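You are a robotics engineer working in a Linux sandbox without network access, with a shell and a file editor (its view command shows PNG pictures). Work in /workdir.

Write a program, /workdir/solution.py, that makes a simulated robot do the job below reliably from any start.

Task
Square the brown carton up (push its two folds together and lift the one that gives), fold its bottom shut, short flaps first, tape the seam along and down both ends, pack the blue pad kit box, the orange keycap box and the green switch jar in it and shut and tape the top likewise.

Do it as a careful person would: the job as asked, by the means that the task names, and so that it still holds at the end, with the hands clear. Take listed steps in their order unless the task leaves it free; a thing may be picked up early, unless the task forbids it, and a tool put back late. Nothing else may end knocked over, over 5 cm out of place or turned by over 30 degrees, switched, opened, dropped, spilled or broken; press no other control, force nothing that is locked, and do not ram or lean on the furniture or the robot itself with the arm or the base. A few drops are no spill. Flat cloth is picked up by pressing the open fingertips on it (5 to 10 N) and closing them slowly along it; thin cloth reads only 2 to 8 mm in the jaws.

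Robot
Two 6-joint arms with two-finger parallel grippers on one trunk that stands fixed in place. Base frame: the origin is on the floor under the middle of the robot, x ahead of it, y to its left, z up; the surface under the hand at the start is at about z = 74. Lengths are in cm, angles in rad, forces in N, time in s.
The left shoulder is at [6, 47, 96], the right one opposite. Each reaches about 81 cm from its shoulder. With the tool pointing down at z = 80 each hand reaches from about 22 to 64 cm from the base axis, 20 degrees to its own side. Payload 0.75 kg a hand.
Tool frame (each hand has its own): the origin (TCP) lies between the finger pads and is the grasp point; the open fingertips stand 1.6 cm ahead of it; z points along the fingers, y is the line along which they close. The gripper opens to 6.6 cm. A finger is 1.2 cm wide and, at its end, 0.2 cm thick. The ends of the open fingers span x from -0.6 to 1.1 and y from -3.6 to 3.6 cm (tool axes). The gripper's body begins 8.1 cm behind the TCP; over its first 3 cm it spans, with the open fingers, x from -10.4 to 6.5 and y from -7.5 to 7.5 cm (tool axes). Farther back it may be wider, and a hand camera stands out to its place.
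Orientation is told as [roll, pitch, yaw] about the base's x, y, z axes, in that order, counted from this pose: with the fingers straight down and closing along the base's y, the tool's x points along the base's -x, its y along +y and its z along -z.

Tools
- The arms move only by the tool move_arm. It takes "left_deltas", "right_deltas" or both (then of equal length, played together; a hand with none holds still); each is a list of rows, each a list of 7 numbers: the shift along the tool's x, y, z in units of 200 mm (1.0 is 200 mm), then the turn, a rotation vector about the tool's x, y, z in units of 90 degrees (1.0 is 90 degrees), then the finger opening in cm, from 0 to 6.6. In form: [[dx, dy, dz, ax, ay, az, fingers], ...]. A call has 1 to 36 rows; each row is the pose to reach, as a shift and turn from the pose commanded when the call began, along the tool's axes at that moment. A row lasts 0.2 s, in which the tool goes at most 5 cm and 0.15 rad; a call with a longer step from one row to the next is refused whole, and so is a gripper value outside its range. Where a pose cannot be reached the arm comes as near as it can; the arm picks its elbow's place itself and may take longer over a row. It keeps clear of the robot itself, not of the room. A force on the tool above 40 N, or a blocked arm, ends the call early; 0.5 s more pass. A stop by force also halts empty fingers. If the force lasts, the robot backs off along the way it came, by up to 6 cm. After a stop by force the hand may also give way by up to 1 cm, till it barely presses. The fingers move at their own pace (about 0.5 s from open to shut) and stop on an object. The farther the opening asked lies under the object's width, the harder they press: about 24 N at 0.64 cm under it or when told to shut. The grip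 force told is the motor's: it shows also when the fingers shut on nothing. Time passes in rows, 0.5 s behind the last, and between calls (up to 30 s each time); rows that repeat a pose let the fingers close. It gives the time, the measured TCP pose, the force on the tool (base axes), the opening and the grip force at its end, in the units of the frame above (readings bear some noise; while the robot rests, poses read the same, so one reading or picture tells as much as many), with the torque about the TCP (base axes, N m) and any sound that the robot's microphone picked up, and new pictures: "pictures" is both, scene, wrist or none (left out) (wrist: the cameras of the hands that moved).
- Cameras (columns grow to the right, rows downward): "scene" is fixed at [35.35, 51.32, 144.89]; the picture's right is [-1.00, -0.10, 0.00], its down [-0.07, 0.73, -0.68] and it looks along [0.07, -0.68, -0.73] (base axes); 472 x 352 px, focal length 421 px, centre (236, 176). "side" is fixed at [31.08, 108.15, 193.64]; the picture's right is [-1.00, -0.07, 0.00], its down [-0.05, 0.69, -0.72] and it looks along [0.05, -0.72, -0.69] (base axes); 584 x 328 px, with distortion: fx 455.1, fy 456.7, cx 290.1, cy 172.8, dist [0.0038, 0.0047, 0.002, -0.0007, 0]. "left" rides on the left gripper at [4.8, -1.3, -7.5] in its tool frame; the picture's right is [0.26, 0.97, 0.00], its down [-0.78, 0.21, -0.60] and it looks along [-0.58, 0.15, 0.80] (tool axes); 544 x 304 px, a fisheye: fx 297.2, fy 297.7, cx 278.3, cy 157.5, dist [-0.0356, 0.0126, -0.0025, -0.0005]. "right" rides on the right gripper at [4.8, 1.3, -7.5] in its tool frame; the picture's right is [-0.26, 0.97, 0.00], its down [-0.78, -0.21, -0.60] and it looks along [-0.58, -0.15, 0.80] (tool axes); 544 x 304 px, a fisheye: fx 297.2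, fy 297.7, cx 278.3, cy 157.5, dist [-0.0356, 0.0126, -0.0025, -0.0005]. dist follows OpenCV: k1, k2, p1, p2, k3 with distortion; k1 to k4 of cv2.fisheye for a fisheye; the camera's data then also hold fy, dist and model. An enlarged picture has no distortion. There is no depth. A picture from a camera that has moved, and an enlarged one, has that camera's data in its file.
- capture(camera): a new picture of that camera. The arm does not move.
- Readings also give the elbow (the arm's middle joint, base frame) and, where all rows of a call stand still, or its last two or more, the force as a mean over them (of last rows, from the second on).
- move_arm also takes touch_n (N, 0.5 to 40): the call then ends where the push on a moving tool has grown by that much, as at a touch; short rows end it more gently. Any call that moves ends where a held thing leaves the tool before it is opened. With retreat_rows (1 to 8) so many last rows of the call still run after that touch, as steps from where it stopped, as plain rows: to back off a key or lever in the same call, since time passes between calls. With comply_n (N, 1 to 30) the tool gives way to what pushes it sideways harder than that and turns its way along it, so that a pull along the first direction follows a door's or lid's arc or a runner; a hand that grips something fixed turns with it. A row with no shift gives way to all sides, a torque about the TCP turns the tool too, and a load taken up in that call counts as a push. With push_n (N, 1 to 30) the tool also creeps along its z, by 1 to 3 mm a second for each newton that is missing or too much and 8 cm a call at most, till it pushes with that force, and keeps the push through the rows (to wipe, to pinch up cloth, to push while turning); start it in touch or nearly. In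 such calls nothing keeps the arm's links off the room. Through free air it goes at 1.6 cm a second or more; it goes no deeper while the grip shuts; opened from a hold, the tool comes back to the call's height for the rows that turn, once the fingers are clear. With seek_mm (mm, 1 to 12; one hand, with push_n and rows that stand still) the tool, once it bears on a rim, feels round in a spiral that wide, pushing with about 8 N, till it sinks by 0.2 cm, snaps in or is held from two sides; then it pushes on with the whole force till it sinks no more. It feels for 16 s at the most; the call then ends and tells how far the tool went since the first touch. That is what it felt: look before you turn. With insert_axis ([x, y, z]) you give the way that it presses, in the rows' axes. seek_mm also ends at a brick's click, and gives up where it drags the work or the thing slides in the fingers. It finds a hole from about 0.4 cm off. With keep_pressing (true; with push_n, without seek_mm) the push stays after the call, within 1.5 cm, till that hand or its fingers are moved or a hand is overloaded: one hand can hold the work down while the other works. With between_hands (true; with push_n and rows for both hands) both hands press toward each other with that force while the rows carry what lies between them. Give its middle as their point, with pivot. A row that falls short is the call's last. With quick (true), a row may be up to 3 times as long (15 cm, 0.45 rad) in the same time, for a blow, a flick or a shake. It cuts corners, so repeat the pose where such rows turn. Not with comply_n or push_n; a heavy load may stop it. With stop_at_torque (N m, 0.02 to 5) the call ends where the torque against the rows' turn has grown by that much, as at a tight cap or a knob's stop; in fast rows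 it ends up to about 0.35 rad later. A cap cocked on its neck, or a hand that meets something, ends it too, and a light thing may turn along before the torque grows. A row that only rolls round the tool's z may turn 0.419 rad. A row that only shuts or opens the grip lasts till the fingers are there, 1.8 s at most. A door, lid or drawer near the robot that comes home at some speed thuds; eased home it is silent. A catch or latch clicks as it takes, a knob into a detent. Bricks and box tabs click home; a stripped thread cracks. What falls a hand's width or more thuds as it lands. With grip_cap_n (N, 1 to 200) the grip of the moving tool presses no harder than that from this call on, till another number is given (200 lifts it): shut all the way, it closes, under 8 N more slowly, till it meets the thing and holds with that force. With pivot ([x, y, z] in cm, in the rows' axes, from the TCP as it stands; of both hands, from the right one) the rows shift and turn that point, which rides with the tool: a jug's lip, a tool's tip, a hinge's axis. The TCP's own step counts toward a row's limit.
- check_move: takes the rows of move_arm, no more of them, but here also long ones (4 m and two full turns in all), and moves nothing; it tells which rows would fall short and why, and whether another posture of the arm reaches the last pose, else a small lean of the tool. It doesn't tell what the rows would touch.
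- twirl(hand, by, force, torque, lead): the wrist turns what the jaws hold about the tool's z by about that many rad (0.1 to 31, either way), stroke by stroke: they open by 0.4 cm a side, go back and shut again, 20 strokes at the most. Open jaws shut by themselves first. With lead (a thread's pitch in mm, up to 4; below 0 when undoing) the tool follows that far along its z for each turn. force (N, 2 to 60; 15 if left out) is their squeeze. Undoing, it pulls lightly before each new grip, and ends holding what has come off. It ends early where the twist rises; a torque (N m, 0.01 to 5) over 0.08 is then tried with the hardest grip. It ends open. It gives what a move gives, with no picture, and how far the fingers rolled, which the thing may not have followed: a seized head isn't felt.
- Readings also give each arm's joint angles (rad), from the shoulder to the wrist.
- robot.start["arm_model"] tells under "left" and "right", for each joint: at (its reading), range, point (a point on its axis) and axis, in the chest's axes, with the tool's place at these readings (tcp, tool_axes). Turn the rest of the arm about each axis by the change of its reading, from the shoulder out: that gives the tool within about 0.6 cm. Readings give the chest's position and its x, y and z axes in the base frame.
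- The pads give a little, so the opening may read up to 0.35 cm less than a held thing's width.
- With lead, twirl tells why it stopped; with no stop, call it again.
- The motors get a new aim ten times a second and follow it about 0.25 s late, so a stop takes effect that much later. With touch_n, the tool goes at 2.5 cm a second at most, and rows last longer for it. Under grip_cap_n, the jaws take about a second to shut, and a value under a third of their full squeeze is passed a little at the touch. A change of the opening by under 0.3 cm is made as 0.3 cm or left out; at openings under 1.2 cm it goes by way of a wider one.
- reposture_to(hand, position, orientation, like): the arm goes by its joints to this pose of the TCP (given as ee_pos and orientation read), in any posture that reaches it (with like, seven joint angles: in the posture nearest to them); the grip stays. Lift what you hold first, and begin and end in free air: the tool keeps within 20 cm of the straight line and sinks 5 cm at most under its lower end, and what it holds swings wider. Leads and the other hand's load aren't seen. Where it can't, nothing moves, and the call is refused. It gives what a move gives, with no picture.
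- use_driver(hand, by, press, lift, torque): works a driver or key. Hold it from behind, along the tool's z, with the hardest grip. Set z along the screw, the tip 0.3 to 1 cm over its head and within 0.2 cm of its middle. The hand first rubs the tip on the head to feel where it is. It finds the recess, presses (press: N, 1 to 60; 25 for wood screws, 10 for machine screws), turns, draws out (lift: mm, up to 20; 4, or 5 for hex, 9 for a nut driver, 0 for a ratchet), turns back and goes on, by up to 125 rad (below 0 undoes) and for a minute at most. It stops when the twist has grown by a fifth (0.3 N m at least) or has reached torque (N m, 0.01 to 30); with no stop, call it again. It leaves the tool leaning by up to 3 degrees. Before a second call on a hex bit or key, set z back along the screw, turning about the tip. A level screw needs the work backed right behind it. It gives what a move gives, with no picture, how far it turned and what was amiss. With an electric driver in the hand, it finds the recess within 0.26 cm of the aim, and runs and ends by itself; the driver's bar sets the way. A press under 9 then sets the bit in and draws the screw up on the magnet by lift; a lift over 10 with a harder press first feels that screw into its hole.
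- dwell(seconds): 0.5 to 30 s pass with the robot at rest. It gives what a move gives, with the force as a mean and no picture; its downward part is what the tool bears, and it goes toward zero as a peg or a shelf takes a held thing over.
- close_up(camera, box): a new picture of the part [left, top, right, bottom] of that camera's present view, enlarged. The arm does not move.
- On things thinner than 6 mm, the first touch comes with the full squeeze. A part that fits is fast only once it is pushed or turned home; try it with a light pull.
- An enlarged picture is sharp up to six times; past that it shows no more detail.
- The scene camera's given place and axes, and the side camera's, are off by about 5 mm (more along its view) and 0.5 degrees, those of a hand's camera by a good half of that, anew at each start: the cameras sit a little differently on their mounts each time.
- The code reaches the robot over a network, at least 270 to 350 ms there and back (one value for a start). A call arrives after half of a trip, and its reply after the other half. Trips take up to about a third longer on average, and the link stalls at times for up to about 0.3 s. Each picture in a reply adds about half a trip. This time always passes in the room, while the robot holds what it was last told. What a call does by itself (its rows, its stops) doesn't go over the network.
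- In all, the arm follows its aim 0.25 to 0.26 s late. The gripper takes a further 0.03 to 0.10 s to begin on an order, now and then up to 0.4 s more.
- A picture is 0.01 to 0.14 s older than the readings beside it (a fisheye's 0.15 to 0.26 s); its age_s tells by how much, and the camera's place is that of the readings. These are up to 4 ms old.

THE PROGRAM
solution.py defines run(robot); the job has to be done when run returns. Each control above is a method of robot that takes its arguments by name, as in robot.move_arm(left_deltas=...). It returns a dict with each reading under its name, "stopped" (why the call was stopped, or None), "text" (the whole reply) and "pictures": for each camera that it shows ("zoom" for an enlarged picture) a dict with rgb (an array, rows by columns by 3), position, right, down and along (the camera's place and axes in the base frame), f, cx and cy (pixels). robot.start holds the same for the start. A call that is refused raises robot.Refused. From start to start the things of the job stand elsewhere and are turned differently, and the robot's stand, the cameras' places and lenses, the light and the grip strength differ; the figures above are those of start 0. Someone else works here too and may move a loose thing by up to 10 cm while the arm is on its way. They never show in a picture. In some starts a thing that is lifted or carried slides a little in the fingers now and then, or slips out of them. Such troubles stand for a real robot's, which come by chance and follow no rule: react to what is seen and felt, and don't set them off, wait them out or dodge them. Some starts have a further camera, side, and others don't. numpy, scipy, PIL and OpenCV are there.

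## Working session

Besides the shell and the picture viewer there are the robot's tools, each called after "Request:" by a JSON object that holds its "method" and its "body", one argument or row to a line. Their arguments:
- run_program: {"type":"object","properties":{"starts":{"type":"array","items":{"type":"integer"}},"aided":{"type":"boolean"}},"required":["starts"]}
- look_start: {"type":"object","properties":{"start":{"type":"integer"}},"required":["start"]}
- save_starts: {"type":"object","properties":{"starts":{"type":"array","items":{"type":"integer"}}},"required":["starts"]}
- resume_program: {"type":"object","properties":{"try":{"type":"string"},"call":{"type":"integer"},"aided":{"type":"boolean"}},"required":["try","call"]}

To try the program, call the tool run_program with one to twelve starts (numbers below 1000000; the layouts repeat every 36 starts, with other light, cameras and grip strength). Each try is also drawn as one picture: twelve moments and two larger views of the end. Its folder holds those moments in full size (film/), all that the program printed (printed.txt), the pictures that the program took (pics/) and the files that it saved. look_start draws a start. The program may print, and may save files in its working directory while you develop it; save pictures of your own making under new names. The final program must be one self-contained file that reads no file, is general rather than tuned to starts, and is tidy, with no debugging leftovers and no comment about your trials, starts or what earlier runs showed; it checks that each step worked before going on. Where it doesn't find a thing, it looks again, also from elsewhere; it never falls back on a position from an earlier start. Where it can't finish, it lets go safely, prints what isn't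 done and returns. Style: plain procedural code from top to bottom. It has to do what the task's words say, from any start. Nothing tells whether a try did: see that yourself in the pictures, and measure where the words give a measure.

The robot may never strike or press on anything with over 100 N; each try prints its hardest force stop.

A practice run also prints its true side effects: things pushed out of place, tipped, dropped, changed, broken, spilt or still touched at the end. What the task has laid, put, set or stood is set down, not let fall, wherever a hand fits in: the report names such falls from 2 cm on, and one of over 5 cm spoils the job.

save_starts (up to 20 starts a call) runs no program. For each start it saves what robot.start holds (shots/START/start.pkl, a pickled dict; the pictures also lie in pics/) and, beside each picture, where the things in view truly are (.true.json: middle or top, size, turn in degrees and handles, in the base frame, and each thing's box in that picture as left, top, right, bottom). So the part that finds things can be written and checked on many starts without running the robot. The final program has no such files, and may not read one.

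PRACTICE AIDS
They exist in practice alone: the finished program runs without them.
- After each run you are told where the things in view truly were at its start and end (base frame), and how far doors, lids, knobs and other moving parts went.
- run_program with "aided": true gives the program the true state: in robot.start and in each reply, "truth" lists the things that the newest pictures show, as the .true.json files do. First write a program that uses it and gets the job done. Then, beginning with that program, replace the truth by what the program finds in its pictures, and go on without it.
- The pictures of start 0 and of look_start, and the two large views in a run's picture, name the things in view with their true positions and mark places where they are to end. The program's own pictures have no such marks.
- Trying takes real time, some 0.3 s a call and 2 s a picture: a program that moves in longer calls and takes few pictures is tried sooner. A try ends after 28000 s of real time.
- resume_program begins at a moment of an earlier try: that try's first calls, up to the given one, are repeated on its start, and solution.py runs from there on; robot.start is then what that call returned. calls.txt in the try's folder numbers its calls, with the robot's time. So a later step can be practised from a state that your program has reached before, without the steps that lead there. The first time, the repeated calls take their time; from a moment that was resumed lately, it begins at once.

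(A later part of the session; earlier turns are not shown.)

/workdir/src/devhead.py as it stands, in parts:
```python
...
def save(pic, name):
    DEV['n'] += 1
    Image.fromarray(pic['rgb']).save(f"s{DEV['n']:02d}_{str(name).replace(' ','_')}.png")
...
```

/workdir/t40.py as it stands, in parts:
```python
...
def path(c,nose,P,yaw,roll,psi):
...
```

```bash
cd /workdir; sed -n 561,1114p src/c_job.py; cat src/d_main.py
```

```text
def flap_approach(place, first):
    """Comes in along each flap, which lies a good twenty degrees inside of its first step, and from above."""
    paths = {}
    for h, s in both(first).items():
        (p, r, g), _ = flap_pose(h, *place, *s)
        along = flap_pose(h, *place, min(s[0] + 22, 0), *s[1:])[1]
        paths[h] = [(p + 3 * along + (1.5 + 2 * np.hypot(*along[:2]) + 1.5 * (s[2] < 0)) * UP, r, g), (p + 3 * along, r, g), (p, r, g)]
    travel(**{h: path[0] for h, path in paths.items()})
    move(**paths, step=1.5)
    settle()


def flap_push(place, steps):
    """Pushes flaps through these steps, making up for what each arm trails; tells whether they went freely."""
    trail = {h: np.zeros(3) for h in HANDS}
    for step in map(both, steps):
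        goals = {h: flap_pose(h, *place, *s) for h, s in step.items()}
        for _ in range(3):
            stopped = move(**{h: (p - trail[h], r, g) for h, ((p, r, g), _) in goals.items()}, step=0.7)
            flap_note(step, place) if DEV.get('flaps') else None  #dev
            if stopped or any(opening(h) > abs(s[2]) + 0.8 or held_up(h) > 3.5 for h, s in step.items()):
                log('  flap blocked'); flap_note(step, place); zoom('blocked', at(place[0], place[2] + 2), 17)  #dev
                return False
            behind = 0
            for h, ((p, _, _), along) in goals.items():
                miss = trail[h] + 0.8 * (pose(h)[0] - p)
                miss -= (miss @ along) * along * (step[h][0] < 100)
                miss *= min(1, 3 / max(np.linalg.norm(miss), 1e-6))
                behind = max(behind, np.linalg.norm(miss - trail[h]) * (step[h][0] < 60))
                trail[h] = miss
            if behind < 0.5:
                break
    return True


def flap_leave():
    move(**{h: (*pose(h), 4.5) for h in HANDS}, step=1.5)
    move(**{h: within_reach(h, at(pose(h)[0], 103), pose(h)[1]) for h in HANDS}, step=1.5)


SHORT_STEPS = [(-24, 5, 5, 8, 24), (5, 5, 4.4, 14, 24), (20, 5, 4.4, 17, 23), (36, 5, 4.4, 21, 20), (54, 5, 4.4, 26, 15),
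               (72, 5, 4.4, 29, 10), (90, 5, 4.4, 30, 7), (98, 4.8, 2.6, 27, 6), (108, 4.6, 0, 22, 6), (122, 4.5, 0, 15, 5),
               (133, 4.4, 0, 11, 5), (142, 4.3, 0, 7, 5), (149, 4.3, 0, 5, 5), (155, 4.3, 0, 4, 5)]
LONG_STEPS = [(-35, 5.2, 4.8, 28, 0), (-15, 5, 4.4, 28, 0), (5, 5.2, 4.2, 30, 0), (15, 5.2, 4.2, 32, 0), (25, 5.2, 4.2, 36, 0), (36, 5.2, 4.2, 40, 0),
              (48, 5.1, 4.2, 46, 0), (62, 5, 3.6, 51, 0), (78, 4.8, 2.6, 50, 0), (93, 4.8, 1.6, 46, 0)]
LONG_HOLD = [(94, 4, 0, 42, 0), (99, 4, 0, 42, 0)]
LONG_RELEASE = [(70, 5, 1.6, 44, 0), (45, 5.2, 1.6, 42, 0), (30, 5.5, 1.6, 42, 0, 5)]


def fold_shorts(c, f, top, now, most):
    """Folds the short flaps in and creases them, bent past flat, so that they stay down."""
    place = (c, f, top, False)
    steps = [{h: max((t for t in SHORT_STEPS if t[0] <= min(s[0], most[h]))) for h in HANDS} for s in SHORT_STEPS if s[0] > min(min(now) - 35, 60)]
    flap_approach(place, {h: (min(s[0], angle - 24), *s[1:]) for (h, s), angle in zip(steps[0].items(), now)})
    if not flap_push(place, steps[1:] + steps[-1:]):
        return flap_leave()
    flap_moves(place, [(120, 4.3, 0, 14, 5), (90, 4.5, 0, 14, 8), (60, 5, 0, 14, 14), (60, 5, 0, 14, 26, 8)], 1.5)


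def long_start(now):
    return min(now, 0) - 22, 5.2, 4.8, 28, 0


def long_steps(now):
    """The steps that bring a long flap from this angle to flat."""
    return [s for s in LONG_STEPS if s[0] > now - 10]


def fold_longs(c, f, top, now):
    """Folds and creases both long flaps at once."""
    place = (c, f, top, True)
    flap_approach(place, dict(zip(HANDS, map(long_start, now))))
    if not flap_push(place, long_steps(min(*now, 0)) + LONG_STEPS[-1:]):
        return flap_leave()
    flap_moves(place, LONG_RELEASE, 1.5)


def fold_longs_in_turn(c, f, top, now):
    """The left hand, astride its long flap, keeps the near short flap down while the right folds the other; then it folds its own."""
    place, now = (c - 5 * f, f, top, True), np.minimum(now, 0)
    flap_approach(place, {'left': (now[0] - 22, 5.5, OPEN, 12, 5), 'right': long_start(now[1])})
    astride = (0, -1.4, 5.8, 10, 5)
    steps = [{'left': (-65, 2.3, OPEN, 12, 5)}, {'left': astride}] + [{'left': astride, 'right': s} for s in long_steps(now[1])[:-1] + LONG_HOLD]
    if not flap_push(place, steps):
        return flap_leave()
    flap_moves(place, [{'left': s} for s in ((-70, 2, OPEN, 12, 5), (-45, 5.5, OPEN, 15, 5), (-38, 5, 4.8, 28, 0))], 1.5)
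    if not flap_push(place, [{'left': s} for s in long_steps(-8) + LONG_STEPS[-1:]]):
        return flap_leave()
    flap_moves(place, LONG_RELEASE, 1.5)


def fold_last_long(c, f, top, now):
    """One hand presses its flap shut and so keeps the carton in place while the other folds the flap that still stands."""
    place, (hand, other) = (c, f, top, True), [HANDS[k] for k in np.argsort(now)]
    flap_approach(place, {hand: long_start(min(now)), other: long_steps(20)[0]})
    if not flap_push(place, [{other: s} for s in long_steps(40)[:-1] + LONG_HOLD]):
        return flap_leave()
    if not flap_push(place, [{hand: s} for s in long_steps(min(*now, 0)) + LONG_STEPS[-1:]]):
        return flap_leave()
    flap_moves(place, LONG_RELEASE, 1.5)


def spread_longs(c, f, top):
    """Hooks the long flaps from inside and bends them outward to make room for the hand."""
    place = (c, f, top, True)
    flap_approach(place, (24, 5.2, -OPEN, 8, 8))
    flap_push(place, [(angle, 5.2, -OPEN, 8, 8) for angle in (0, -12, -24, -36, -50, -64)])
    note('spread')  #dev
    flap_moves(place, [(-45, 5.2, -OPEN, 8, 8), (-15, 5.5, -OPEN, 8, 8), (-15, 5.5, -OPEN, 8, 8, 8)], 1.5)


# ---------------------------------------------------------------- taping

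def gun_path(c, nose):
    """From the lying gun's handle up to where it has swung against the hand, which lies back on the way to keep the gun nearly level."""
    tcp = at(c, TABLE + 2.9) + turn(UP, heading(nose)) @ GUN_GRIP
    options = sorted(((yaw, roll) for yaw in range(-10, 11, 2) for roll in range(-6, 7, 2)), key=np.linalg.norm)
    for back in range(35, -1, -5):
        for yaw, roll in options:
            r = turn(UP, yaw) @ turn(nose, roll) @ axes(-UP, nose)
            path = [(at(tcp + 5 * (a / 62) ** 2 * nose, TABLE + 20.85 * sin(a + 8)), turn(np.cross(nose, UP), back * a / (62 - back)) @ r)
                    for a in np.linspace(0, 62 - back, 5)]
            path.append((path[-1][0] + UP, path[-1][1]))
            q = np.array([joints('right', *p) for p in path + [(path[-1][0] + 12 * UP, path[-1][1]), (tcp + 9 * UP, r)]])
            if np.ptp(q[:, 5]) < 1.2 and np.abs(q[:, 5]).max() < HIGH[5] - 0.06 and q[:, 4].min() > 0.2:
                return path
    raise Failed('the tape gun is out of reach')


def gun_pose(c, f, top, a, h, lean, across=0.0):
    """The right hand's pose that has the roller a along the seam and h over it, the gun leaning toward the robot as nearly so as the arm reaches."""
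    l, (roller, gun) = np.cross(UP, f), S['gun']
    turns = [turn(l, -lean - more) @ np.column_stack([-UP, f, -l]) @ gun.T for more in sorted(range(-12, 13), key=abs)]
    poses = [(at(c, top + h) + a * f + across * l - r @ roller, r) for r in turns]
    return min(poses, key=lambda p: max(stretch('right', *p), REACH + 0.4))


def roller_at(c, f, top):
    """How far the roller is along the seam, and how high over it."""
    p, r = pose('right')
    return np.array([f, UP]) @ (p + r @ S['gun'][0] - at(c, top))


def holding_gun():
    return 1.6 < opening('right') < 2.8 and S['grip']['right'] == 0 and S['reply']['right_grasp_force'] > 3


def grip_gun(c, nose, side, path):
    """Comes down behind the path's start, looking at the gun on the way, and grips its handle loosely; gives the path as corrected, or None."""
    travel(right=(path[0][0] + 14 * UP, path[0][1], OPEN))
    across = np.cross(UP, nose)
    for height in (10, 4):
        move(right=(path[0][0] + height * UP, path[0][1]))
        settle(['right'])
        seen = see_gun(*look('right'), [np.r_[c[:2], heading(nose)]], 4.5 if side else 3, side, True)
        told_gun(seen and seen[1:])  #dev
        if not seen or np.linalg.norm(seen[1] - c) > 4.3:
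            return None
        shift = (seen[1] - c + (path[0][0] - c) @ nose * (seen[2] - nose)) @ across * across
        shift += (0 if side else 0.5) * np.clip((seen[1] - c) @ nose - 0.2, -1.6, 1.6) * nose
        c, path = c + shift, [(p + shift, r) for p, r in path]
    (p, r), g = path[0], 5 + abs(sin(side))
    behind = p - (0 if side else 2) * nose
    if not move(right=[(behind + 3.5 * UP, r, g), (behind, r), (p, r)], step=1):
        fingers(0, ['right'], grip_cap_n=10)
    return path if 1.6 < opening('right') < 3.8 else None


def release_gun():
    fingers(5.5, ['right'], grip_cap_n=200)
    move(right=within_reach('right', *shifted('right', 9 * UP)[:2]))


def tip_gun(c, nose, side):
    """Takes the gun that stands on edge by its handle and tips it over onto its plate."""
    tcp, r = lying_gun(np.r_[c[:2], heading(nose)], side)[5].mean(0) + 0.6 * UP, gun_path(c, nose)[0][1]
    path = grip_gun(c, nose, side, [within_reach('right', tcp + a / 25 * UP, turn(nose, -a * sin(side)) @ r) for a in (0, 25, 50)])
    if path:
        fingers(0, ['right'], grip_cap_n=200)
        move(right=path[1:], step=1.5)
        st('tipped', ['right'])  #dev
    release_gun()


def turn_gun_over(c, nose):
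    """Lifts the gun by its handle's end until it hangs, stands it on its nose and lays it down on its plate."""
    tcp, r = gun_path(c + turn(UP, heading(nose)) @ vec(-5.2, 3.5, 0), nose)[0]
    path = grip_gun(c, nose, 180, [within_reach('right', tcp + 14 * (a / 90) ** 2 * nose + 28 * sin(a) * UP, r) for a in range(0, 91, 15)])
    foot, r = vec(max(52, S['edge'] + 22), S['home'][0][1], TABLE), axes(-UP, way(180))
    if path and not move(right=path[1:], step=1.5):
        fingers(0, ['right'], grip_cap_n=200)
        travel(right=within_reach('right', foot + vec(2.9, 0, 30), r))
        st('hanging', ['right'])  #dev
    if holding_gun():
        bear_down(['right'], 0.8, 9)
        st('on nose', ['right'])  #dev
        arm = vec(2.9, 0, pose('right')[0][2] - TABLE)
        move(right=[within_reach('right', foot + arm, r)] * 4, grip_cap_n=10)
        move(right=[within_reach('right', foot + turn(way(90), -a) @ arm + max(a - 50, 0) / 7 * way(0), r) for a in range(10, 91, 10)], step=1.2)
        st('laid', ['right'])  #dev
        S['lies'] = (foot - 10 * way(0), way(0), 0)
    release_gun()


def lift_gun(c, nose):
    """Lifts the gun's handle in a loose grip, so that it swings against the hand, and then holds it tight."""
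    path = grip_gun(c, nose, 0, gun_path(c, nose))
    if path:
        move(right=path[1:], step=1.5)
    fingers(0 if holding_gun() else 5, ['right'], grip_cap_n=200)
    st('gun up', ['right'])  #dev
    if holding_gun():
        move(right=within_reach('right', at(path[-1][0], 102), path[-1][1]))
    gun = axes(vec(cos(GUN_STOP), 0, -sin(GUN_STOP)), vec(sin(GUN_STOP), 0, cos(GUN_STOP))).T
    S['gun'] = (gun @ (GUN_ROLLER - GUN_GRIP + 0.5 * way(0)), gun)


def take_gun():
    """Picks the gun up, after laying it on its plate if it has fallen otherwise. Its home follows half way where someone has moved it."""
    last = S['lies'][0]
    c, nose, side = find_gun()
    if np.linalg.norm(c - last) > 4:
        S['home'] = (S['home'][0] + (c - last) / 2, S['home'][1])
    for tries in range(14):
        grip = at(c, TABLE + 3) - (10.5 if side else 5.3) * nose
        beyond = stretch('right', grip, DOWN_AXES) - REACH
        awkward = grip[0] < 27 + 4 * max(nose[0], 0) or beyond > 0
        if awkward and side % 180 == 0 and (tries % 3 < 2 or beyond > 4):
            drag(c, nose, c + 10 * unit(vec(48, -47, TABLE) - c), 0, {'right': vec(2.5, 0, 0)}, TABLE + 5.7, 6, 0.4)
        elif side == 180:
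            turn_gun_over(c, nose)
        elif side:
            tip_gun(c, nose, side)
        else:
            lift_gun(c, nose)
        if holding_gun():
            return
        c, nose, side = find_gun()
    raise Failed('the tape gun is not picked up')


def lay_gun():
    """Lowers the gun, nearly level, onto its nose and lays down its handle, which turns in the fingers."""
    c, nose, _ = S['lies'] = (*S['home'], 0)
    path = gun_path(c - 1.2 * nose, nose)
    above = within_reach('right', at(path[-1][0], 102), path[-1][1])
    if travel(right=above) and holding_gun():
        reposture('right', *above)
    need(gap(pose('right'), above)[0] < 3 or not holding_gun(), 'the tape gun is not put back')
    for point in path[::-1]:
        gun_state('  lay') if DEV.get('gun') else None  #dev
        if holding_gun():
            move(right=point, step=1.5)
    release_gun()


def return_gun():
    """Puts the gun back, anew if it has slipped and come to lie elsewhere."""
    for last in (False, False, True):
        if holding_gun():
            lay_gun()
        (c, nose, side), (home, direction) = find_gun(), S['home']
        log('   gun off home', (c - home)[:2], round(wrap(heading(nose) - heading(direction))))  #dev
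        if last or (np.linalg.norm(c - home) < 3.5 and nose @ direction > cos(20) and not side):
            return
        take_gun()


def sight_side(c, f, top):
    """The left camera sees the held gun and the carton from the side, until the roller is where it is thought to be. Tells whether it is."""
    l = np.cross(UP, f)
    for ahead in (2, 4, 0, 6, 3):
        go_clear(left=look_pose('left', at(c, top + 14) + ahead * f + 32 * l, at(c, top + 3) + 10 * f))
        settle(['right'])
        (p, r), (roller, gun) = pose('right'), S['gun']
        view, known = onto_side(*look('left'), standing(S['carton']))
        (seen, seen_axes), share = see_from_side(view, p + r @ roller, r @ gun, f)
        told_held(f'side {known:.2f}', seen, seen_axes, share, c, f, top)  #dev
        if known > 0.5 and share > 0.45:
            S['gun'] = (r.T @ (seen - p), r.T @ seen_axes)
            roll((c, f, top), [(15, 1.5, 18)], 1)
            if np.linalg.norm(np.cross(seen - p - r @ roller, l)) < 1.2:
                return True
    return False


def sight_front(c, f, top, widest, bias=(0, 0)):
    """The left camera sees the held gun along the seam: that tells how far it is off the seam and tilted."""
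    l, (p, r), (roller, gun) = np.cross(UP, f), pose('right'), S['gun']
    view = onto_seam(*look('left'), c, f, top)
    seen, seen_axes = see_from_front(view, p + r @ roller, r @ gun, f, np.arange(-widest, widest + 1.0))
    told_held('front', seen, seen_axes, 0, c, f, top)  #dev
    r, tilt = S['aim']['right'][1], np.degrees(np.arcsin(seen_axes[2, 2])) - bias[1]
    S['gun'] = (roller + r.T @ l * ((seen - c) @ l - bias[0]), r.T @ turn(f, -tilt) @ r @ gun)


def hold_seam(c, f, top):
    """The left hand's open fingers, sighted astride the gap, press both long flaps shut near the robot; tells whether neither has got between them."""
    l, r, flaps = np.cross(UP, f), axes(tan(25) * f - UP, -f), S['carton'][6:8]
    spot = at(c, top) + max(-6.5, (S['edge'] + 1.5 - c[0]) / f[0]) * f
    travel(left=tip(spot + 9 * UP, r, OPEN))
    settle(['left'])
    if min(flaps) < 80:
        error = hand_error(*look('left'), standing(S['carton']), l)
        log('     hand error', error, flaps)  #dev
        spot, r = spot - (error[3:] @ l) * l, r @ turn(vec(1, 0, 0), -error[0])
    astride = spot + FLAP / 2 * (sin(flaps[1]) - sin(flaps[0])) * l
    move(left=tip(astride + 7.5 * UP, r, OPEN), step=1)
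    settle(['left'])
    move(left=[tip(astride + 4 * UP, r, OPEN), tip(spot + UP + 0.2 * l, r, OPEN), tip(spot - 0.6 * UP + 0.3 * l, r, 4)], step=1)
    move(left=tip(spot - 1.5 * UP + 0.3 * l, r, 4), step=0.5)
    st('hold', ['left']); DEV.get('zoom') and (note('hold'), shot('hold', 'left'))  #dev
    return held_up('left') < 2.3


def hold_beside(c, f, top):
    """The left hand makes way for the gun and, leaning in from the left, presses its shut fingers on the flap."""
    l = np.cross(UP, f)
    r, spot = axes(tan(10) * f - l - UP, -f), at(c, top) + 2 * f + 6 * l
    way_there = vec((-8, 2, 4), (0, 1, 3), (0, 0, 1), (0, 0.4, -1.1)) @ np.array([f, l, UP])
    move(left=[shifted('left', 3.5 * UP)] + [tip(spot + p, r, 0) for p in way_there], step=1.5)


def roll(place, steps, step):
    return move(right=[gun_pose(*place, *s) for s in steps], step=step, spin=0.05)


def rub_far_wall(place):
    """Rolls down and up the far wall, harder and to either side until the tape has been heard to run."""
    start = S['rips']
    for a, across in ((8.7, 0.8), (8, 0.8), (7.6, -0.2), (7.2, 1.9)):
        roll(place, [(14.5, -1.5, 7, across)], 1)
        before = S['rips']  #dev
        roll(place, [(a, -1.5, 7, across)], 0.5)
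        pressed = S['rips']  #dev
        roll(place, [(a, -5.8, 7, across)], 0.3)
        gun_note('wall', *place); down = S['rips']  #dev
        roll(place, [(a, -0.5, 7, across)], 0.3)
        log('     rips', a, across, pressed - before, down - pressed, S['rips'] - down)  #dev
        if S['rips'] - start > 2 or not holding_gun():
            break


def climb_corner(place):
    """Rolls over the far corner; tells whether the roller rests on top."""
    for a, h in ((9.9, 2.3), (9.0, 3.4), (8.0, 4.5)):
        roll(place, [(a + 0.1, h - 1.2, 12, 0.3), (a + 0.4, h, 12), (a, h - 0.4, 12), (a, -0.8, 12), (min(a, 8.5) - 0.3, -1.0, 10)], 0.25)
        gun_note('on', *place)  #dev
        if roller_at(*place)[0] < 11.5 and roller_at(*place)[1] > 0:
            return holding_gun()
    return False


def roll_along(place, end):
    """Rolls along the seam to this station; tells whether the roller got there on top."""
    roll(place, [(min(roller_at(*place)[0], 8.5) - 0.2, -1.0, 10), (end, -1.0, 10)], 0.5)
    gun_note('along', *place)  #dev
    a, h = roller_at(*place)
    return holding_gun() and a < end + 3.5 and h > -0.3


def lay_strip(place, line):
    """With the flaps held shut: sights the gun onto the seam and rolls it up the far wall and along the top."""
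    for widest in (6, 3):
        settle(['right'])
        sight_front(*place, widest)
        roll(place, [(15, 1.5, 18)], 1)
    gun_note('hover', *place); mark('hover')  #dev
    rub_far_wall(line)
    if holding_gun() and climb_corner(line):
        sight_front(*place, 4, (-0.2, -2))
        if roll_along(line, 2.5):
            hold_beside(*place)
            roll_along(line, -9)


def tape(c, f, top, across):
    """Brings the gun in from the right, sights it, lays one strip and takes it away again."""
    l = np.cross(UP, f)
    place, line = (c, f, top), (c + across * l, f, top)
    p, r = gun_pose(*place, 15.5, 2.5, 18)
    outside = (at(p - 26 * l - 3 * f, 106), r)
    travel(right=outside)
    move(right=[(p - 14 * l, r), (p, r)])
    if holding_gun() and sight_side(*place):
        if hold_seam(*place):
            lay_strip(place, line)
        move(left=[shifted('left', -4 * S['aim']['left'][1][:, 2]), shifted('left', 5 * l + 8 * UP)], step=1)
        mark('taped')  #dev
    a, h = roller_at(*place)
    rise = 3 * f if a > 11.5 else max(6.5 - h, 0) * UP
    move(right=[shifted('right', rise), shifted('right', rise - 12 * l)], step=2)
    travel(right=outside)


def untaped(c, f, top, views):
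    """Looks at both ends of the carton too, and names the stretches that lack tape."""
    l, x = np.cross(UP, f), np.r_[S['carton'][:4], SHUT, S['carton'][8]]
    go_clear(left=look_pose('left', at(c, top + 12) - 22 * f + 17 * l, at(c, top - 2) - 10 * f),
             right=look_pose('right', at(c, top + 13) + 19 * f - 19 * l, at(c, top - 2) + 10 * f))
    close = [onto_carton(view, standing(x)) for view in look(*HANDS)]
    marks = tape_marks(close, x)
    marks[1] = np.convolve(tape_marks(views[:2] + close, x)[1], (0.5, 0.5), 'valid')
    log('   marks', ' | '.join(' '.join('%d' % (100 * v) for v in m) for m in marks))  #dev
    return [name for name, mark in zip(('far end', 'seam', 'near end'), marks) if mark.min() < 0.07]


def tape_end(end, c, f, top, flaps):
    """Lays a strip from either end, turning the carton round in between, and more as long as a stretch has not stuck; gives the carton's place."""
    missing, states, strips = ['seam'], [flaps], 0
    for across in (0, 0, 0.4, -0.4, 0, 0.4, -0.4, 0):
        if 'near end' in missing and ('far end' not in missing or strips > 1):
            f, strips = -f, 0
        c, f = slide_in_place(end, c, f, states)
        mark('ready')  #dev
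        rest('left')
        take_gun()
        tape(c, f, top, across)
        return_gun()
        c, f, flaps, views = find_standing(c, f, top, *([SHUT, CREASED] if 'seam' in missing else [SHUT]))
        shut = min(flaps[2:]) > 80
        strips += shut
        missing, states = (untaped(c, f, top, views), [SHUT]) if shut else (['seam'], [flaps])
        note('closed', True, 14); log('missing', missing); mark('closed')  #dev
        if not missing:
            break
    need(shut, f'the {end} is not taped')
    S['flaws'] += [f"the {end}'s {name} is not wholly taped" for name in missing]
    return c, f


# ---------------------------------------------------------------- shutting an end, turning the carton over

def astray(c, f, goal, g):
    """By how many degrees the standing carton has to be turned, if it is not where it should be; else None."""
    yaw = wrap(heading(g) - heading(f))
    log('placed?', (c - goal)[:2], round(-yaw))  #dev
    return yaw if np.linalg.norm(c - goal) > 2 or abs(yaw) > 6 else None


def slide_in_place(end, c, f, states):
    """Slides and turns the carton, its upper flaps folded, by two fingertips at opposite corners; gives where it then stands."""
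    (goal, g, top), extra = work_place(end), 3
    for _ in range(8):
        yaw = astray(c, f, goal, g)
        if yaw is None:
            break
        steps = 1 + abs(yaw) // 66
        to = goal if steps == 1 else vec(max(goal[0], S['edge'] + 10), goal[1], TABLE)
        corner = max((vec(i, j, 0) for i in (-7.5, 7.5) for j in (-5, 5)), key=lambda p: (turn(UP, heading(f) + yaw / steps / 2) @ p)[1])
        need(np.linalg.norm(c - goal) < 14, 'the carton has got out of reach')
        drag(c, f, to, yaw / steps + np.clip(yaw, -extra, extra), {h: SIDE[h] * corner for h in HANDS}, top, 9, 0.6)
        before, (c, f, *_) = f, find_standing(to, turn(UP, yaw / steps) @ f, top, *states)
        extra = extra + 4 if abs(wrap(heading(f) - heading(before))) < abs(yaw / steps) / 3 else 3
    return c, f


def stand_ready(end, c, f, flaps):
    """Sees that the open carton stands on its work place."""
    goal, g, top = work_place(end)
    for _ in range(3):
        yaw = astray(c, f, goal, g)
        if yaw is None:
            break
        turned = turn(UP, np.clip(yaw, -40, 40)) @ f
        shift_carton(c, f, top, goal, turned)
        c, f, flaps, _ = find_standing(goal, turned, top, UPRIGHT)
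    return c, f, top, flaps


def erect(c, u, goal):
    """Squares the carton and stands it bottom up on its work place, anew if it has fallen over."""
    for last in (False, False, True):
        c, u, angle = square(c, u, goal)
        rest('left')
        stand_up(c, u, angle)
        mark('standing')  #dev
        try:
            return stand_ready('bottom', *find_standing(*work_place('bottom'), UPRIGHT)[:3])
        except Failed:
            need(not last, 'the carton is not stood up')
            u = None


def shut_end(end, c, f, top, flaps):
    """Folds the upper flaps, short ones first; gives the carton's place and flap angles."""
    packed = end == 'top'
    most, least_rest = ({'left': 133, 'right': 149}, vec(70, 80)) if packed else (both(155), vec(83, 83))
    for _ in range(3):
        fold_shorts(c, f, top, flaps[:2], most)
        c, f, flaps, _ = find_standing(c, f, top, np.r_[85, 85, flaps[2:]])
        mark('shorts')  #dev
        if all(flaps[:2] > least_rest):
            break
    need(min(flaps[:2]) > 65, f'the short {end} flaps are not folded')
    for _ in range(5):
        if max(flaps[2:]) > max(min(flaps[2:]) + 15, 22) or max(flaps[2:]) > 36:
            fold_last_long(c, f, top, flaps[2:])
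        elif packed or min(flaps[:2]) < 80:
            fold_longs_in_turn(c, f, top, flaps[2:])
        else:
            fold_longs(c, f, top, flaps[2:])
        c, f, flaps, _ = find_standing(c, f, top, np.r_[np.minimum(flaps[:2], 89), 50, 50])
        mark('longs')  #dev
        if min(flaps[2:]) > 36:
            break
    need(min(flaps[2:]) > 33, f'the long {end} flaps are not folded')
    return c, f, top, flaps


def flip(c, f):
    """Takes the carton firmly between the fingertips of both hands by its long walls and turns it over."""
    grip = FLAP + 2.3
    height = WALL + FLAP + BOARD - grip
    place, g, _ = work_place('top')
    place, g = vec(max(place[0], S['edge'] + 9.5), place[1] - 0.3, TABLE), turn(UP, 2) @ g
    via = vec(max(37.5, place[0]), -4, TABLE)

    def hands(p, z, f, out, roll):
        l = np.cross(UP, f)
        return {h: tip(at(p, TABLE + z) + SIDE[h] * (WIDTH / 2 + BOARD + out) * l, turn(l, roll + FLIP_ROLL[h]) @ axes(-SIDE[h] * l, -f), 3) for h in HANDS}

    def play(steps, step):
        path = [hands(*s) for s in steps]
        return move(**{h: [p[h] for p in path] for h in HANDS}, step=step, spin=0.09)

    travel(**hands(c, 22, f, 4, 0))
    play([(c, grip, f, 2.5, 0)], 2)
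    settle()
    play([(c, grip, f, -1.2, 0)], 0.5)
    kept_apart = sum(SIDE[h] * (pose(h)[0] - S['aim'][h][0]) @ np.cross(UP, f) for h in HANDS)
    out = -1.2 - max(3.3 - kept_apart, 0) / 2
    play([(c, grip, f, out, 0)], 0.5)
    st('squeeze'); note('squeeze')  #dev
    play([(c, grip + 2, f, out, 0)] + [(via, 21, way(-12), out, a) for a in range(0, 181, 30)] + [(place, height + 4, g, out, 180)], 1.5)
    st('turned'); note('turned')  #dev
    bear_down(HANDS, 0.4, 4.5)
    st('down'); note('down')  #dev
    height = np.mean([pose(h)[0][2] for h in HANDS]) - TABLE
    play([(place, height, g, 2.5, 180), (place, 24, g, 4, 180)], 2)


def turn_over(c, f):
    """Turns the carton until its taped end no longer shows; gives its place and flap angles."""
    for _ in range(3):
        flip(*slide_in_place('bottom', c, f, [SHUT]))
        c, f, flaps, views = find_standing(*work_place('top'), UPRIGHT)
        log('   still taped?', np.median(tape_marks(views[:2], np.r_[S['carton'][:4], SHUT, 0])[1]))  #dev
        if np.median(tape_marks(views[:2], np.r_[S['carton'][:4], SHUT, 0])[1]) < 0.25:
            return c, f, flaps
        c, f, *_ = find_standing(c, f, work_place('bottom')[2], SHUT)
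    raise Failed('the carton is not turned over')


# ---------------------------------------------------------------- the job

def job():
    c, u = survey()
    goal = squaring_place(*S['home'])
    rest('right')
    clear_room(work_room(c, u, goal), outline(c, u, -11, 26, -13, 13))
    mark('cleared')  #dev
    c, f = tape_end('bottom', *shut_end('bottom', *erect(c, u, goal)))
    c, f, top, _ = stand_ready('top', *turn_over(c, f))
    mark('flipped')  #dev
    spread_longs(c, f, top)
    mark('spread')  #dev
    c, f, flaps = pack(c, f, top)
    tape_end('top', *shut_end('top', c, f, top, flaps))


def let_go():
    """Puts the tape gun back, sets down whatever else a hand still holds, and takes both hands clear."""
    try:
        if 'gun' in S and holding_gun():
            return_gun()
    except Failed as trouble:
        S['flaws'].append(str(trouble))
    for h in HANDS:
        if S['grip'][h] == 0 and opening(h) > 0.2:
            bear_down([h], 0.5, 30)
            fingers(OPEN, [h], grip_cap_n=200)
    rest(*HANDS)


def run(robot):
    robot = start(robot)  #dev
    #final begin(robot)
    try:
        job()
    except Exception as trouble:
        import traceback; isinstance(trouble, Failed) or log('CRASH', traceback.format_exc()[-900:])  #dev
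        S['flaws'].append(f'{trouble}, and the steps after that are not done')
    let_go()
    log('END', S['flaws'])  #dev
    print('Not done: ' + '; '.join(S['flaws']) if S['flaws'] else 'The carton is packed, shut and taped.')
```

```bash
cd /workdir; sed -n 88,104p runs/106_start227/calls.txt | cut -c1-300; echo; sed -n 28,46p runs/106_start224/log.txt | cut -c1-200; sed -n 165,175p runs/106_start224/calls.txt | cut -c1-300; ls runs/106_start227/pics | head -60 | tr '\n' ' '
```

```text
88 142.2 s capture
89 144.3 s move_arm
90 149.3 s move_arm
91 150.5 s reposture_to
92 152.6 s move_arm
93 153.8 s move_arm
94 154.2 s capture
95 156.1 s move_arm
96 156.5 s capture
97 158.9 s move_arm
98 160.0 s move_arm
99 161.4 s move_arm
100 164.1 s move_arm
101 169.8 s move_arm
102 170.9 s reposture_to
103 171.3 s capture
104 173.6 s move_arm

  #15 green (array([51.3, 36.9]), 0, 5.0) None
== cleared call 118 t=179
  #16 tube [ 38.1  -7.5 -84.4   3.2] share 0.96
== tube call 125 t=186
  press l p=[29.8 -0.9 76.6] err=[ 0.1 -0.   0.5] F=[-2.  2. 10.] o=0.0 g=23.4
  press r p=[ 35.5 -28.2  76.8] err=[0.2 0.  0.6] F=[-3. -4. 20.] o=0.0 g=25.6
  dragged l p=[29.7  0.6 76.5] err=[ 0.4 -0.3  0.4] F=[ 5. -7.  1.] o=0.0 g=23.1
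  dragged r p=[ 33.3 -27.   76.8] err=[ 1.1 -0.1  0.7] F=[ 9. -0.  7.] o=0.0 g=25.4
  #17 tube [ 37.1  -6.4 -90.    3.1] share 0.94
== tube call 147 t=222
lift [-0.47, 0.08] 1.3 0
  STOPPED 171 stopped in row 2 (right hand): the force on the tool passed its limit at 40 N (the readings are from after the
hover [np.float64(0.06), np.float64(0.07)] span 41.02
given 1.16
  35 l p=[36.1  5.6 75. ] err=[1.5 1.1 0.3] F=[ 7. -1.  1.] o=0.0 g=22.5
  35 r p=[ 34.7 -31.2  83.6] err=[ 0.2 -1.2 -0.3] F=[-2. -8. -4.] o=1.22 g=0.0
  #18 tube [ 37.2  -6.2 -90.8  29.5] share 0.86
== tube call 184 t=286
  90 r p=[ 34.7 -16.8  90.2] err=[ 0.2 -0.5 -0.1] F=[-5. -6.  1.] o=4.52 g=0.5
165 249.7 s move_arm
166 250.9 s move_arm
167 252.1 s move_arm
168 253.1 s move_arm
169 254.2 s move_arm
170 255.2 s move_arm
171 256.4 s move_arm
172 261.4 s move_arm
173 262.8 s move_arm
174 265.2 s move_arm
175 273.4 s move_arm
000_left.json 000_left.png 000_right.json 000_right.png 000_scene.json 000_scene.png 000_side.json 000_side.png 008_left.json 008_left.png 009_right.json 009_right.png 010_scene.json 010_scene.png 015_left.json 015_left.png 016_right.json 016_right.png 021_left.json 021_left.png 022_right.json 022_right.png 034_left.json 034_left.png 037_left.json 037_left.png 054_left.json 054_left.png 064_left.json 064_left.png 067_left.json 067_left.png 074_left.json 074_left.png 084_left.json 084_left.png 088_left.json 088_left.png 1000_left.json 1000_left.png 1001_right.json 1001_right.png 1002_scene.json 1002_scene.png 1026_left.json 1026_left.png 1027_right.json 1027_right.png 1028_scene.json 1028_scene.png 1052_left.json 1052_left.png 1053_right.json 1053_right.png 1054_scene.json 1054_scene.png 1059_right.json 1059_right.png 1063_right.json 1063_right.png 
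```

```bash
cd /workdir; python3 - <<'E'
from PIL import Image
import glob
d='runs/106_start227/pics/'
names=['088_left','094_left','096_left','103_left']
ims=[Image.open(d+n+'.png').convert('RGB') for n in names]
W,H=ims[0].size
s=Image.new('RGB',(2*W,2*H))
for i,im in enumerate(ims): s.paste(im,((i%2)*W,(i//2)*H))
s.save('/tmp/sheet.png')
E
sed -n 1,8p runs/106_start227/log.txt | cut -c1-200; cat runs/106_start227/pics/096_left.json | head -c 900
```

```text
  #1 tube [  41.5   -9.7 -103.7    3.9] share 0.97
  #3 blue  (array([27.6, 14.6]), 82, 5.4) None
  #3 orang (array([37.4, 20.3]), 84, 4.8) None
  #3 green (array([50.2, 14.9]), 0, 5.0) None
  #3 gun (array([ 49.5, -50. ]), -13, 0) None
edge 16.8 19
  #4 blue  (array([26.5, 14.2]), 79, 5.4) None
  #5 blue  (array([26.5, 13.9]), 79, 5.4) NoneTraceback (most recent call last):
  File "<stdin>", line 5, in <module>
    fp = builtins.open(filename, "rb")
FileNotFoundError: [Errno 2] No such file or directory: 'runs/106_start227/pics/094_left.png'
cat: runs/106_start227/pics/096_left.json: No such file or directory
```

View /tmp/sheet.png

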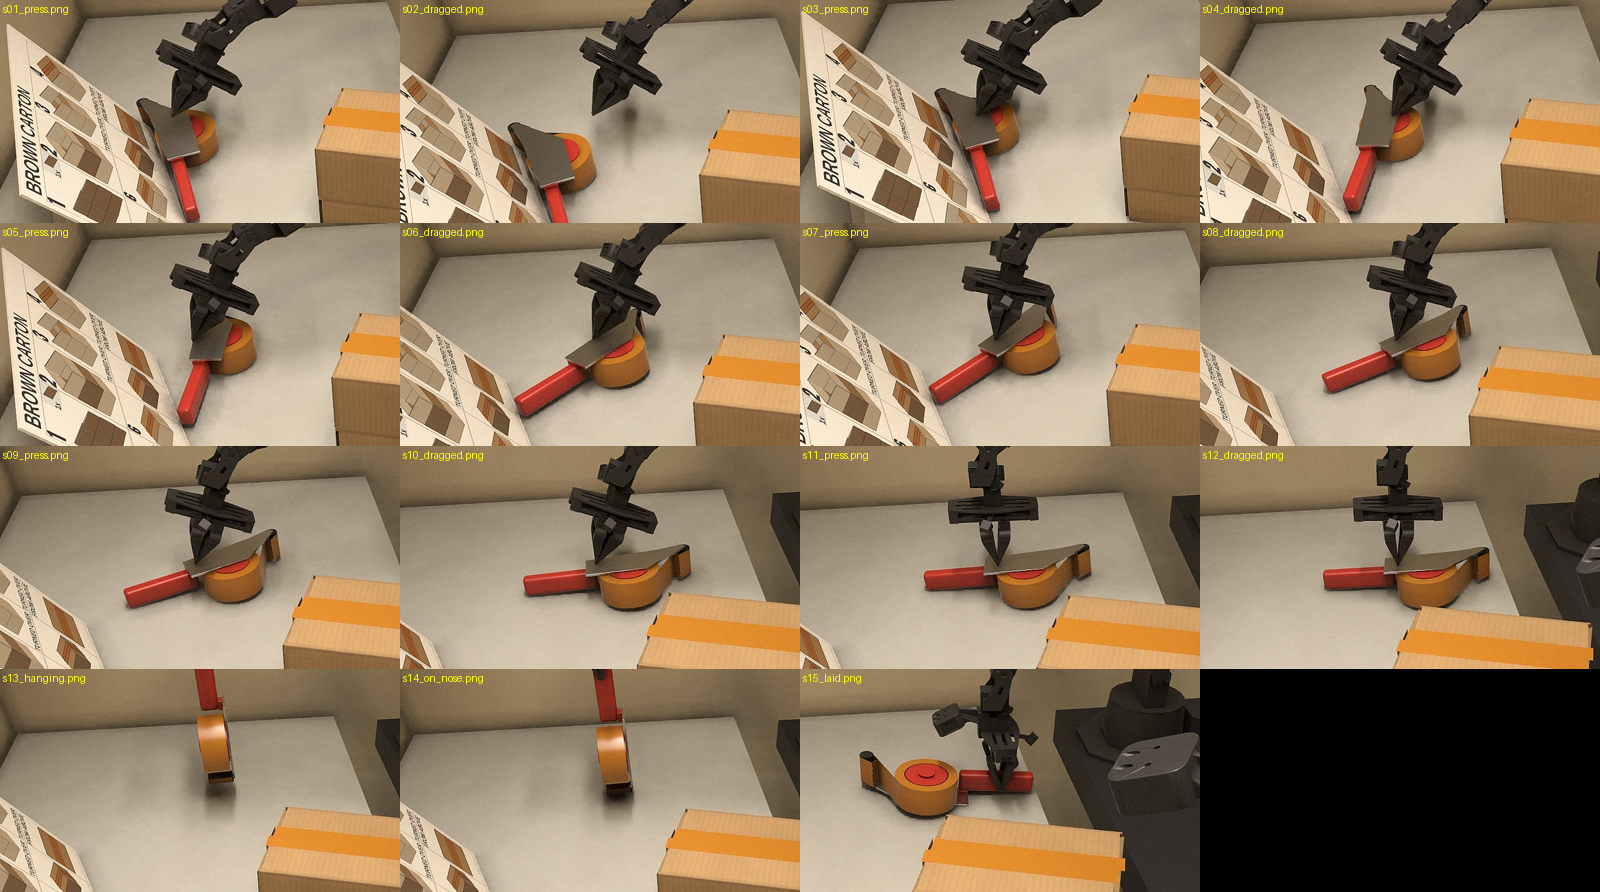

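```bash
cd /workdir; ls runs/106_start227/pics | grep png | sort -n | sed -n 14,30p | tr '\n' ' '; python3 - <<'E'
from PIL import Image, ImageDraw
import glob,os
d='runs/106_start227/pics/'
names=sorted([os.path.basename(p) for p in glob.glob(d+'*_left.png')],key=lambda n:int(n.split('_')[0]))
names=[n for n in names if 84<=int(n.split('_')[0])<=135][:6]
ims=[Image.open(d+n).convert('RGB') for n in names]
W,H=ims[0].size
s=Image.new('RGB',(3*W,2*H))
for i,(n,im) in enumerate(zip(names,ims)):
    ImageDraw.Draw(im).text((4,4),n,fill=(255,255,0)); s.paste(im,((i%3)*W,(i//3)*H))
s.save('/tmp/sheet.png')
E
```

```text
054_left.png 064_left.png 067_left.png 074_left.png 084_left.png 088_left.png 107_left.png 115_left.png 117_left.png 126_left.png 132_left.png 134_left.png 153_left.png 158_left.png 159_right.png 160_scene.png 183_left.png 
```

View /tmp/sheet.png

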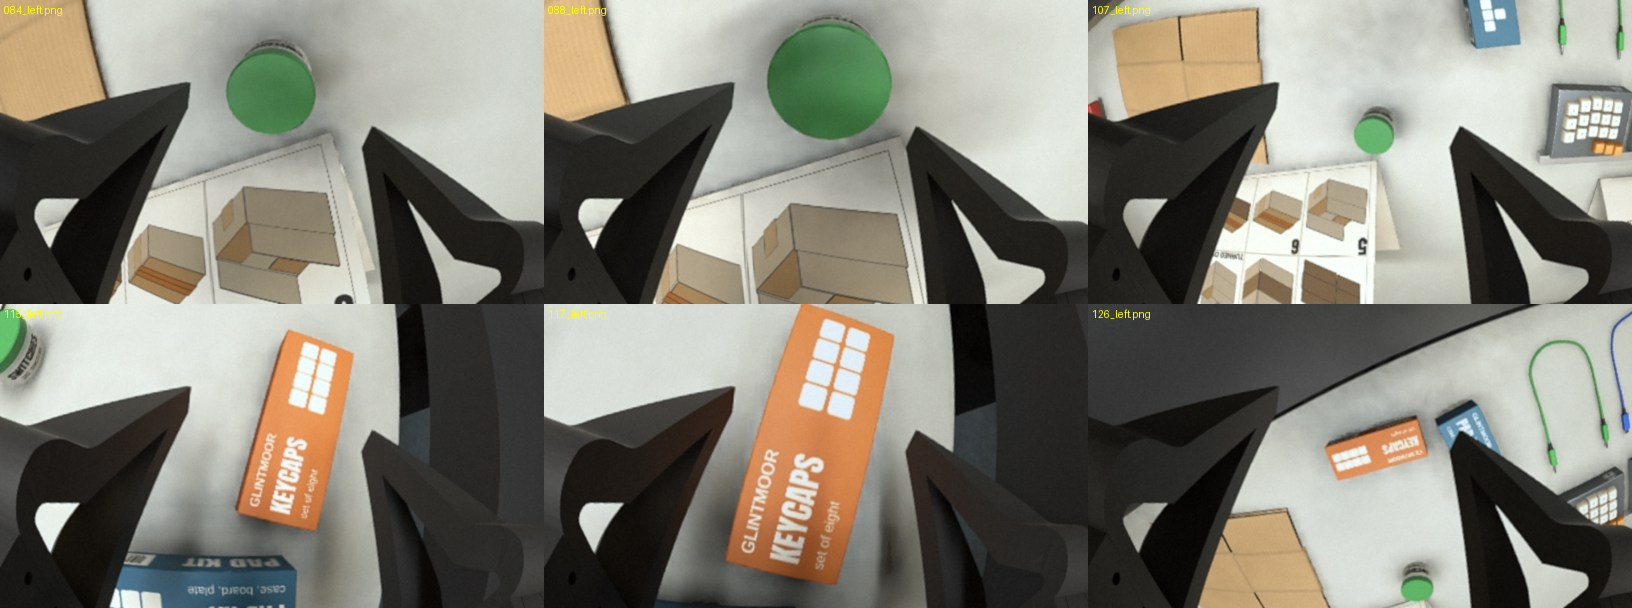

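```bash
cd /workdir; cat > endpics.py <<'E'
import sys,glob,os
from PIL import Image, ImageDraw
runs=sorted(glob.glob(f'runs/{sys.argv[1]}_start*'))
a,b=(int(sys.argv[2]),int(sys.argv[3])) if len(sys.argv)>2 else (0,len(runs))
runs=runs[a:b]
W,H=480,268
s=Image.new('RGB',(4*W,H*((len(runs)+1)//2)))
for i,r in enumerate(runs):
    for j,h in enumerate(('left','right')):
        p=sorted(glob.glob(f'{r}/pics/*_{h}.png'),key=lambda n:int(os.path.basename(n).split('_')[0]))[-1]
        im=Image.open(p).convert('RGB').resize((W,H))
        ImageDraw.Draw(im).text((4,4),r[-3:]+' '+h,fill=(255,255,0)); s.paste(im,(((i%2)*2+j)*W,(i//2)*H))
s.save('/tmp/sheet.png')
E
python3 endpics.py 106
```

```text
(no output)
```

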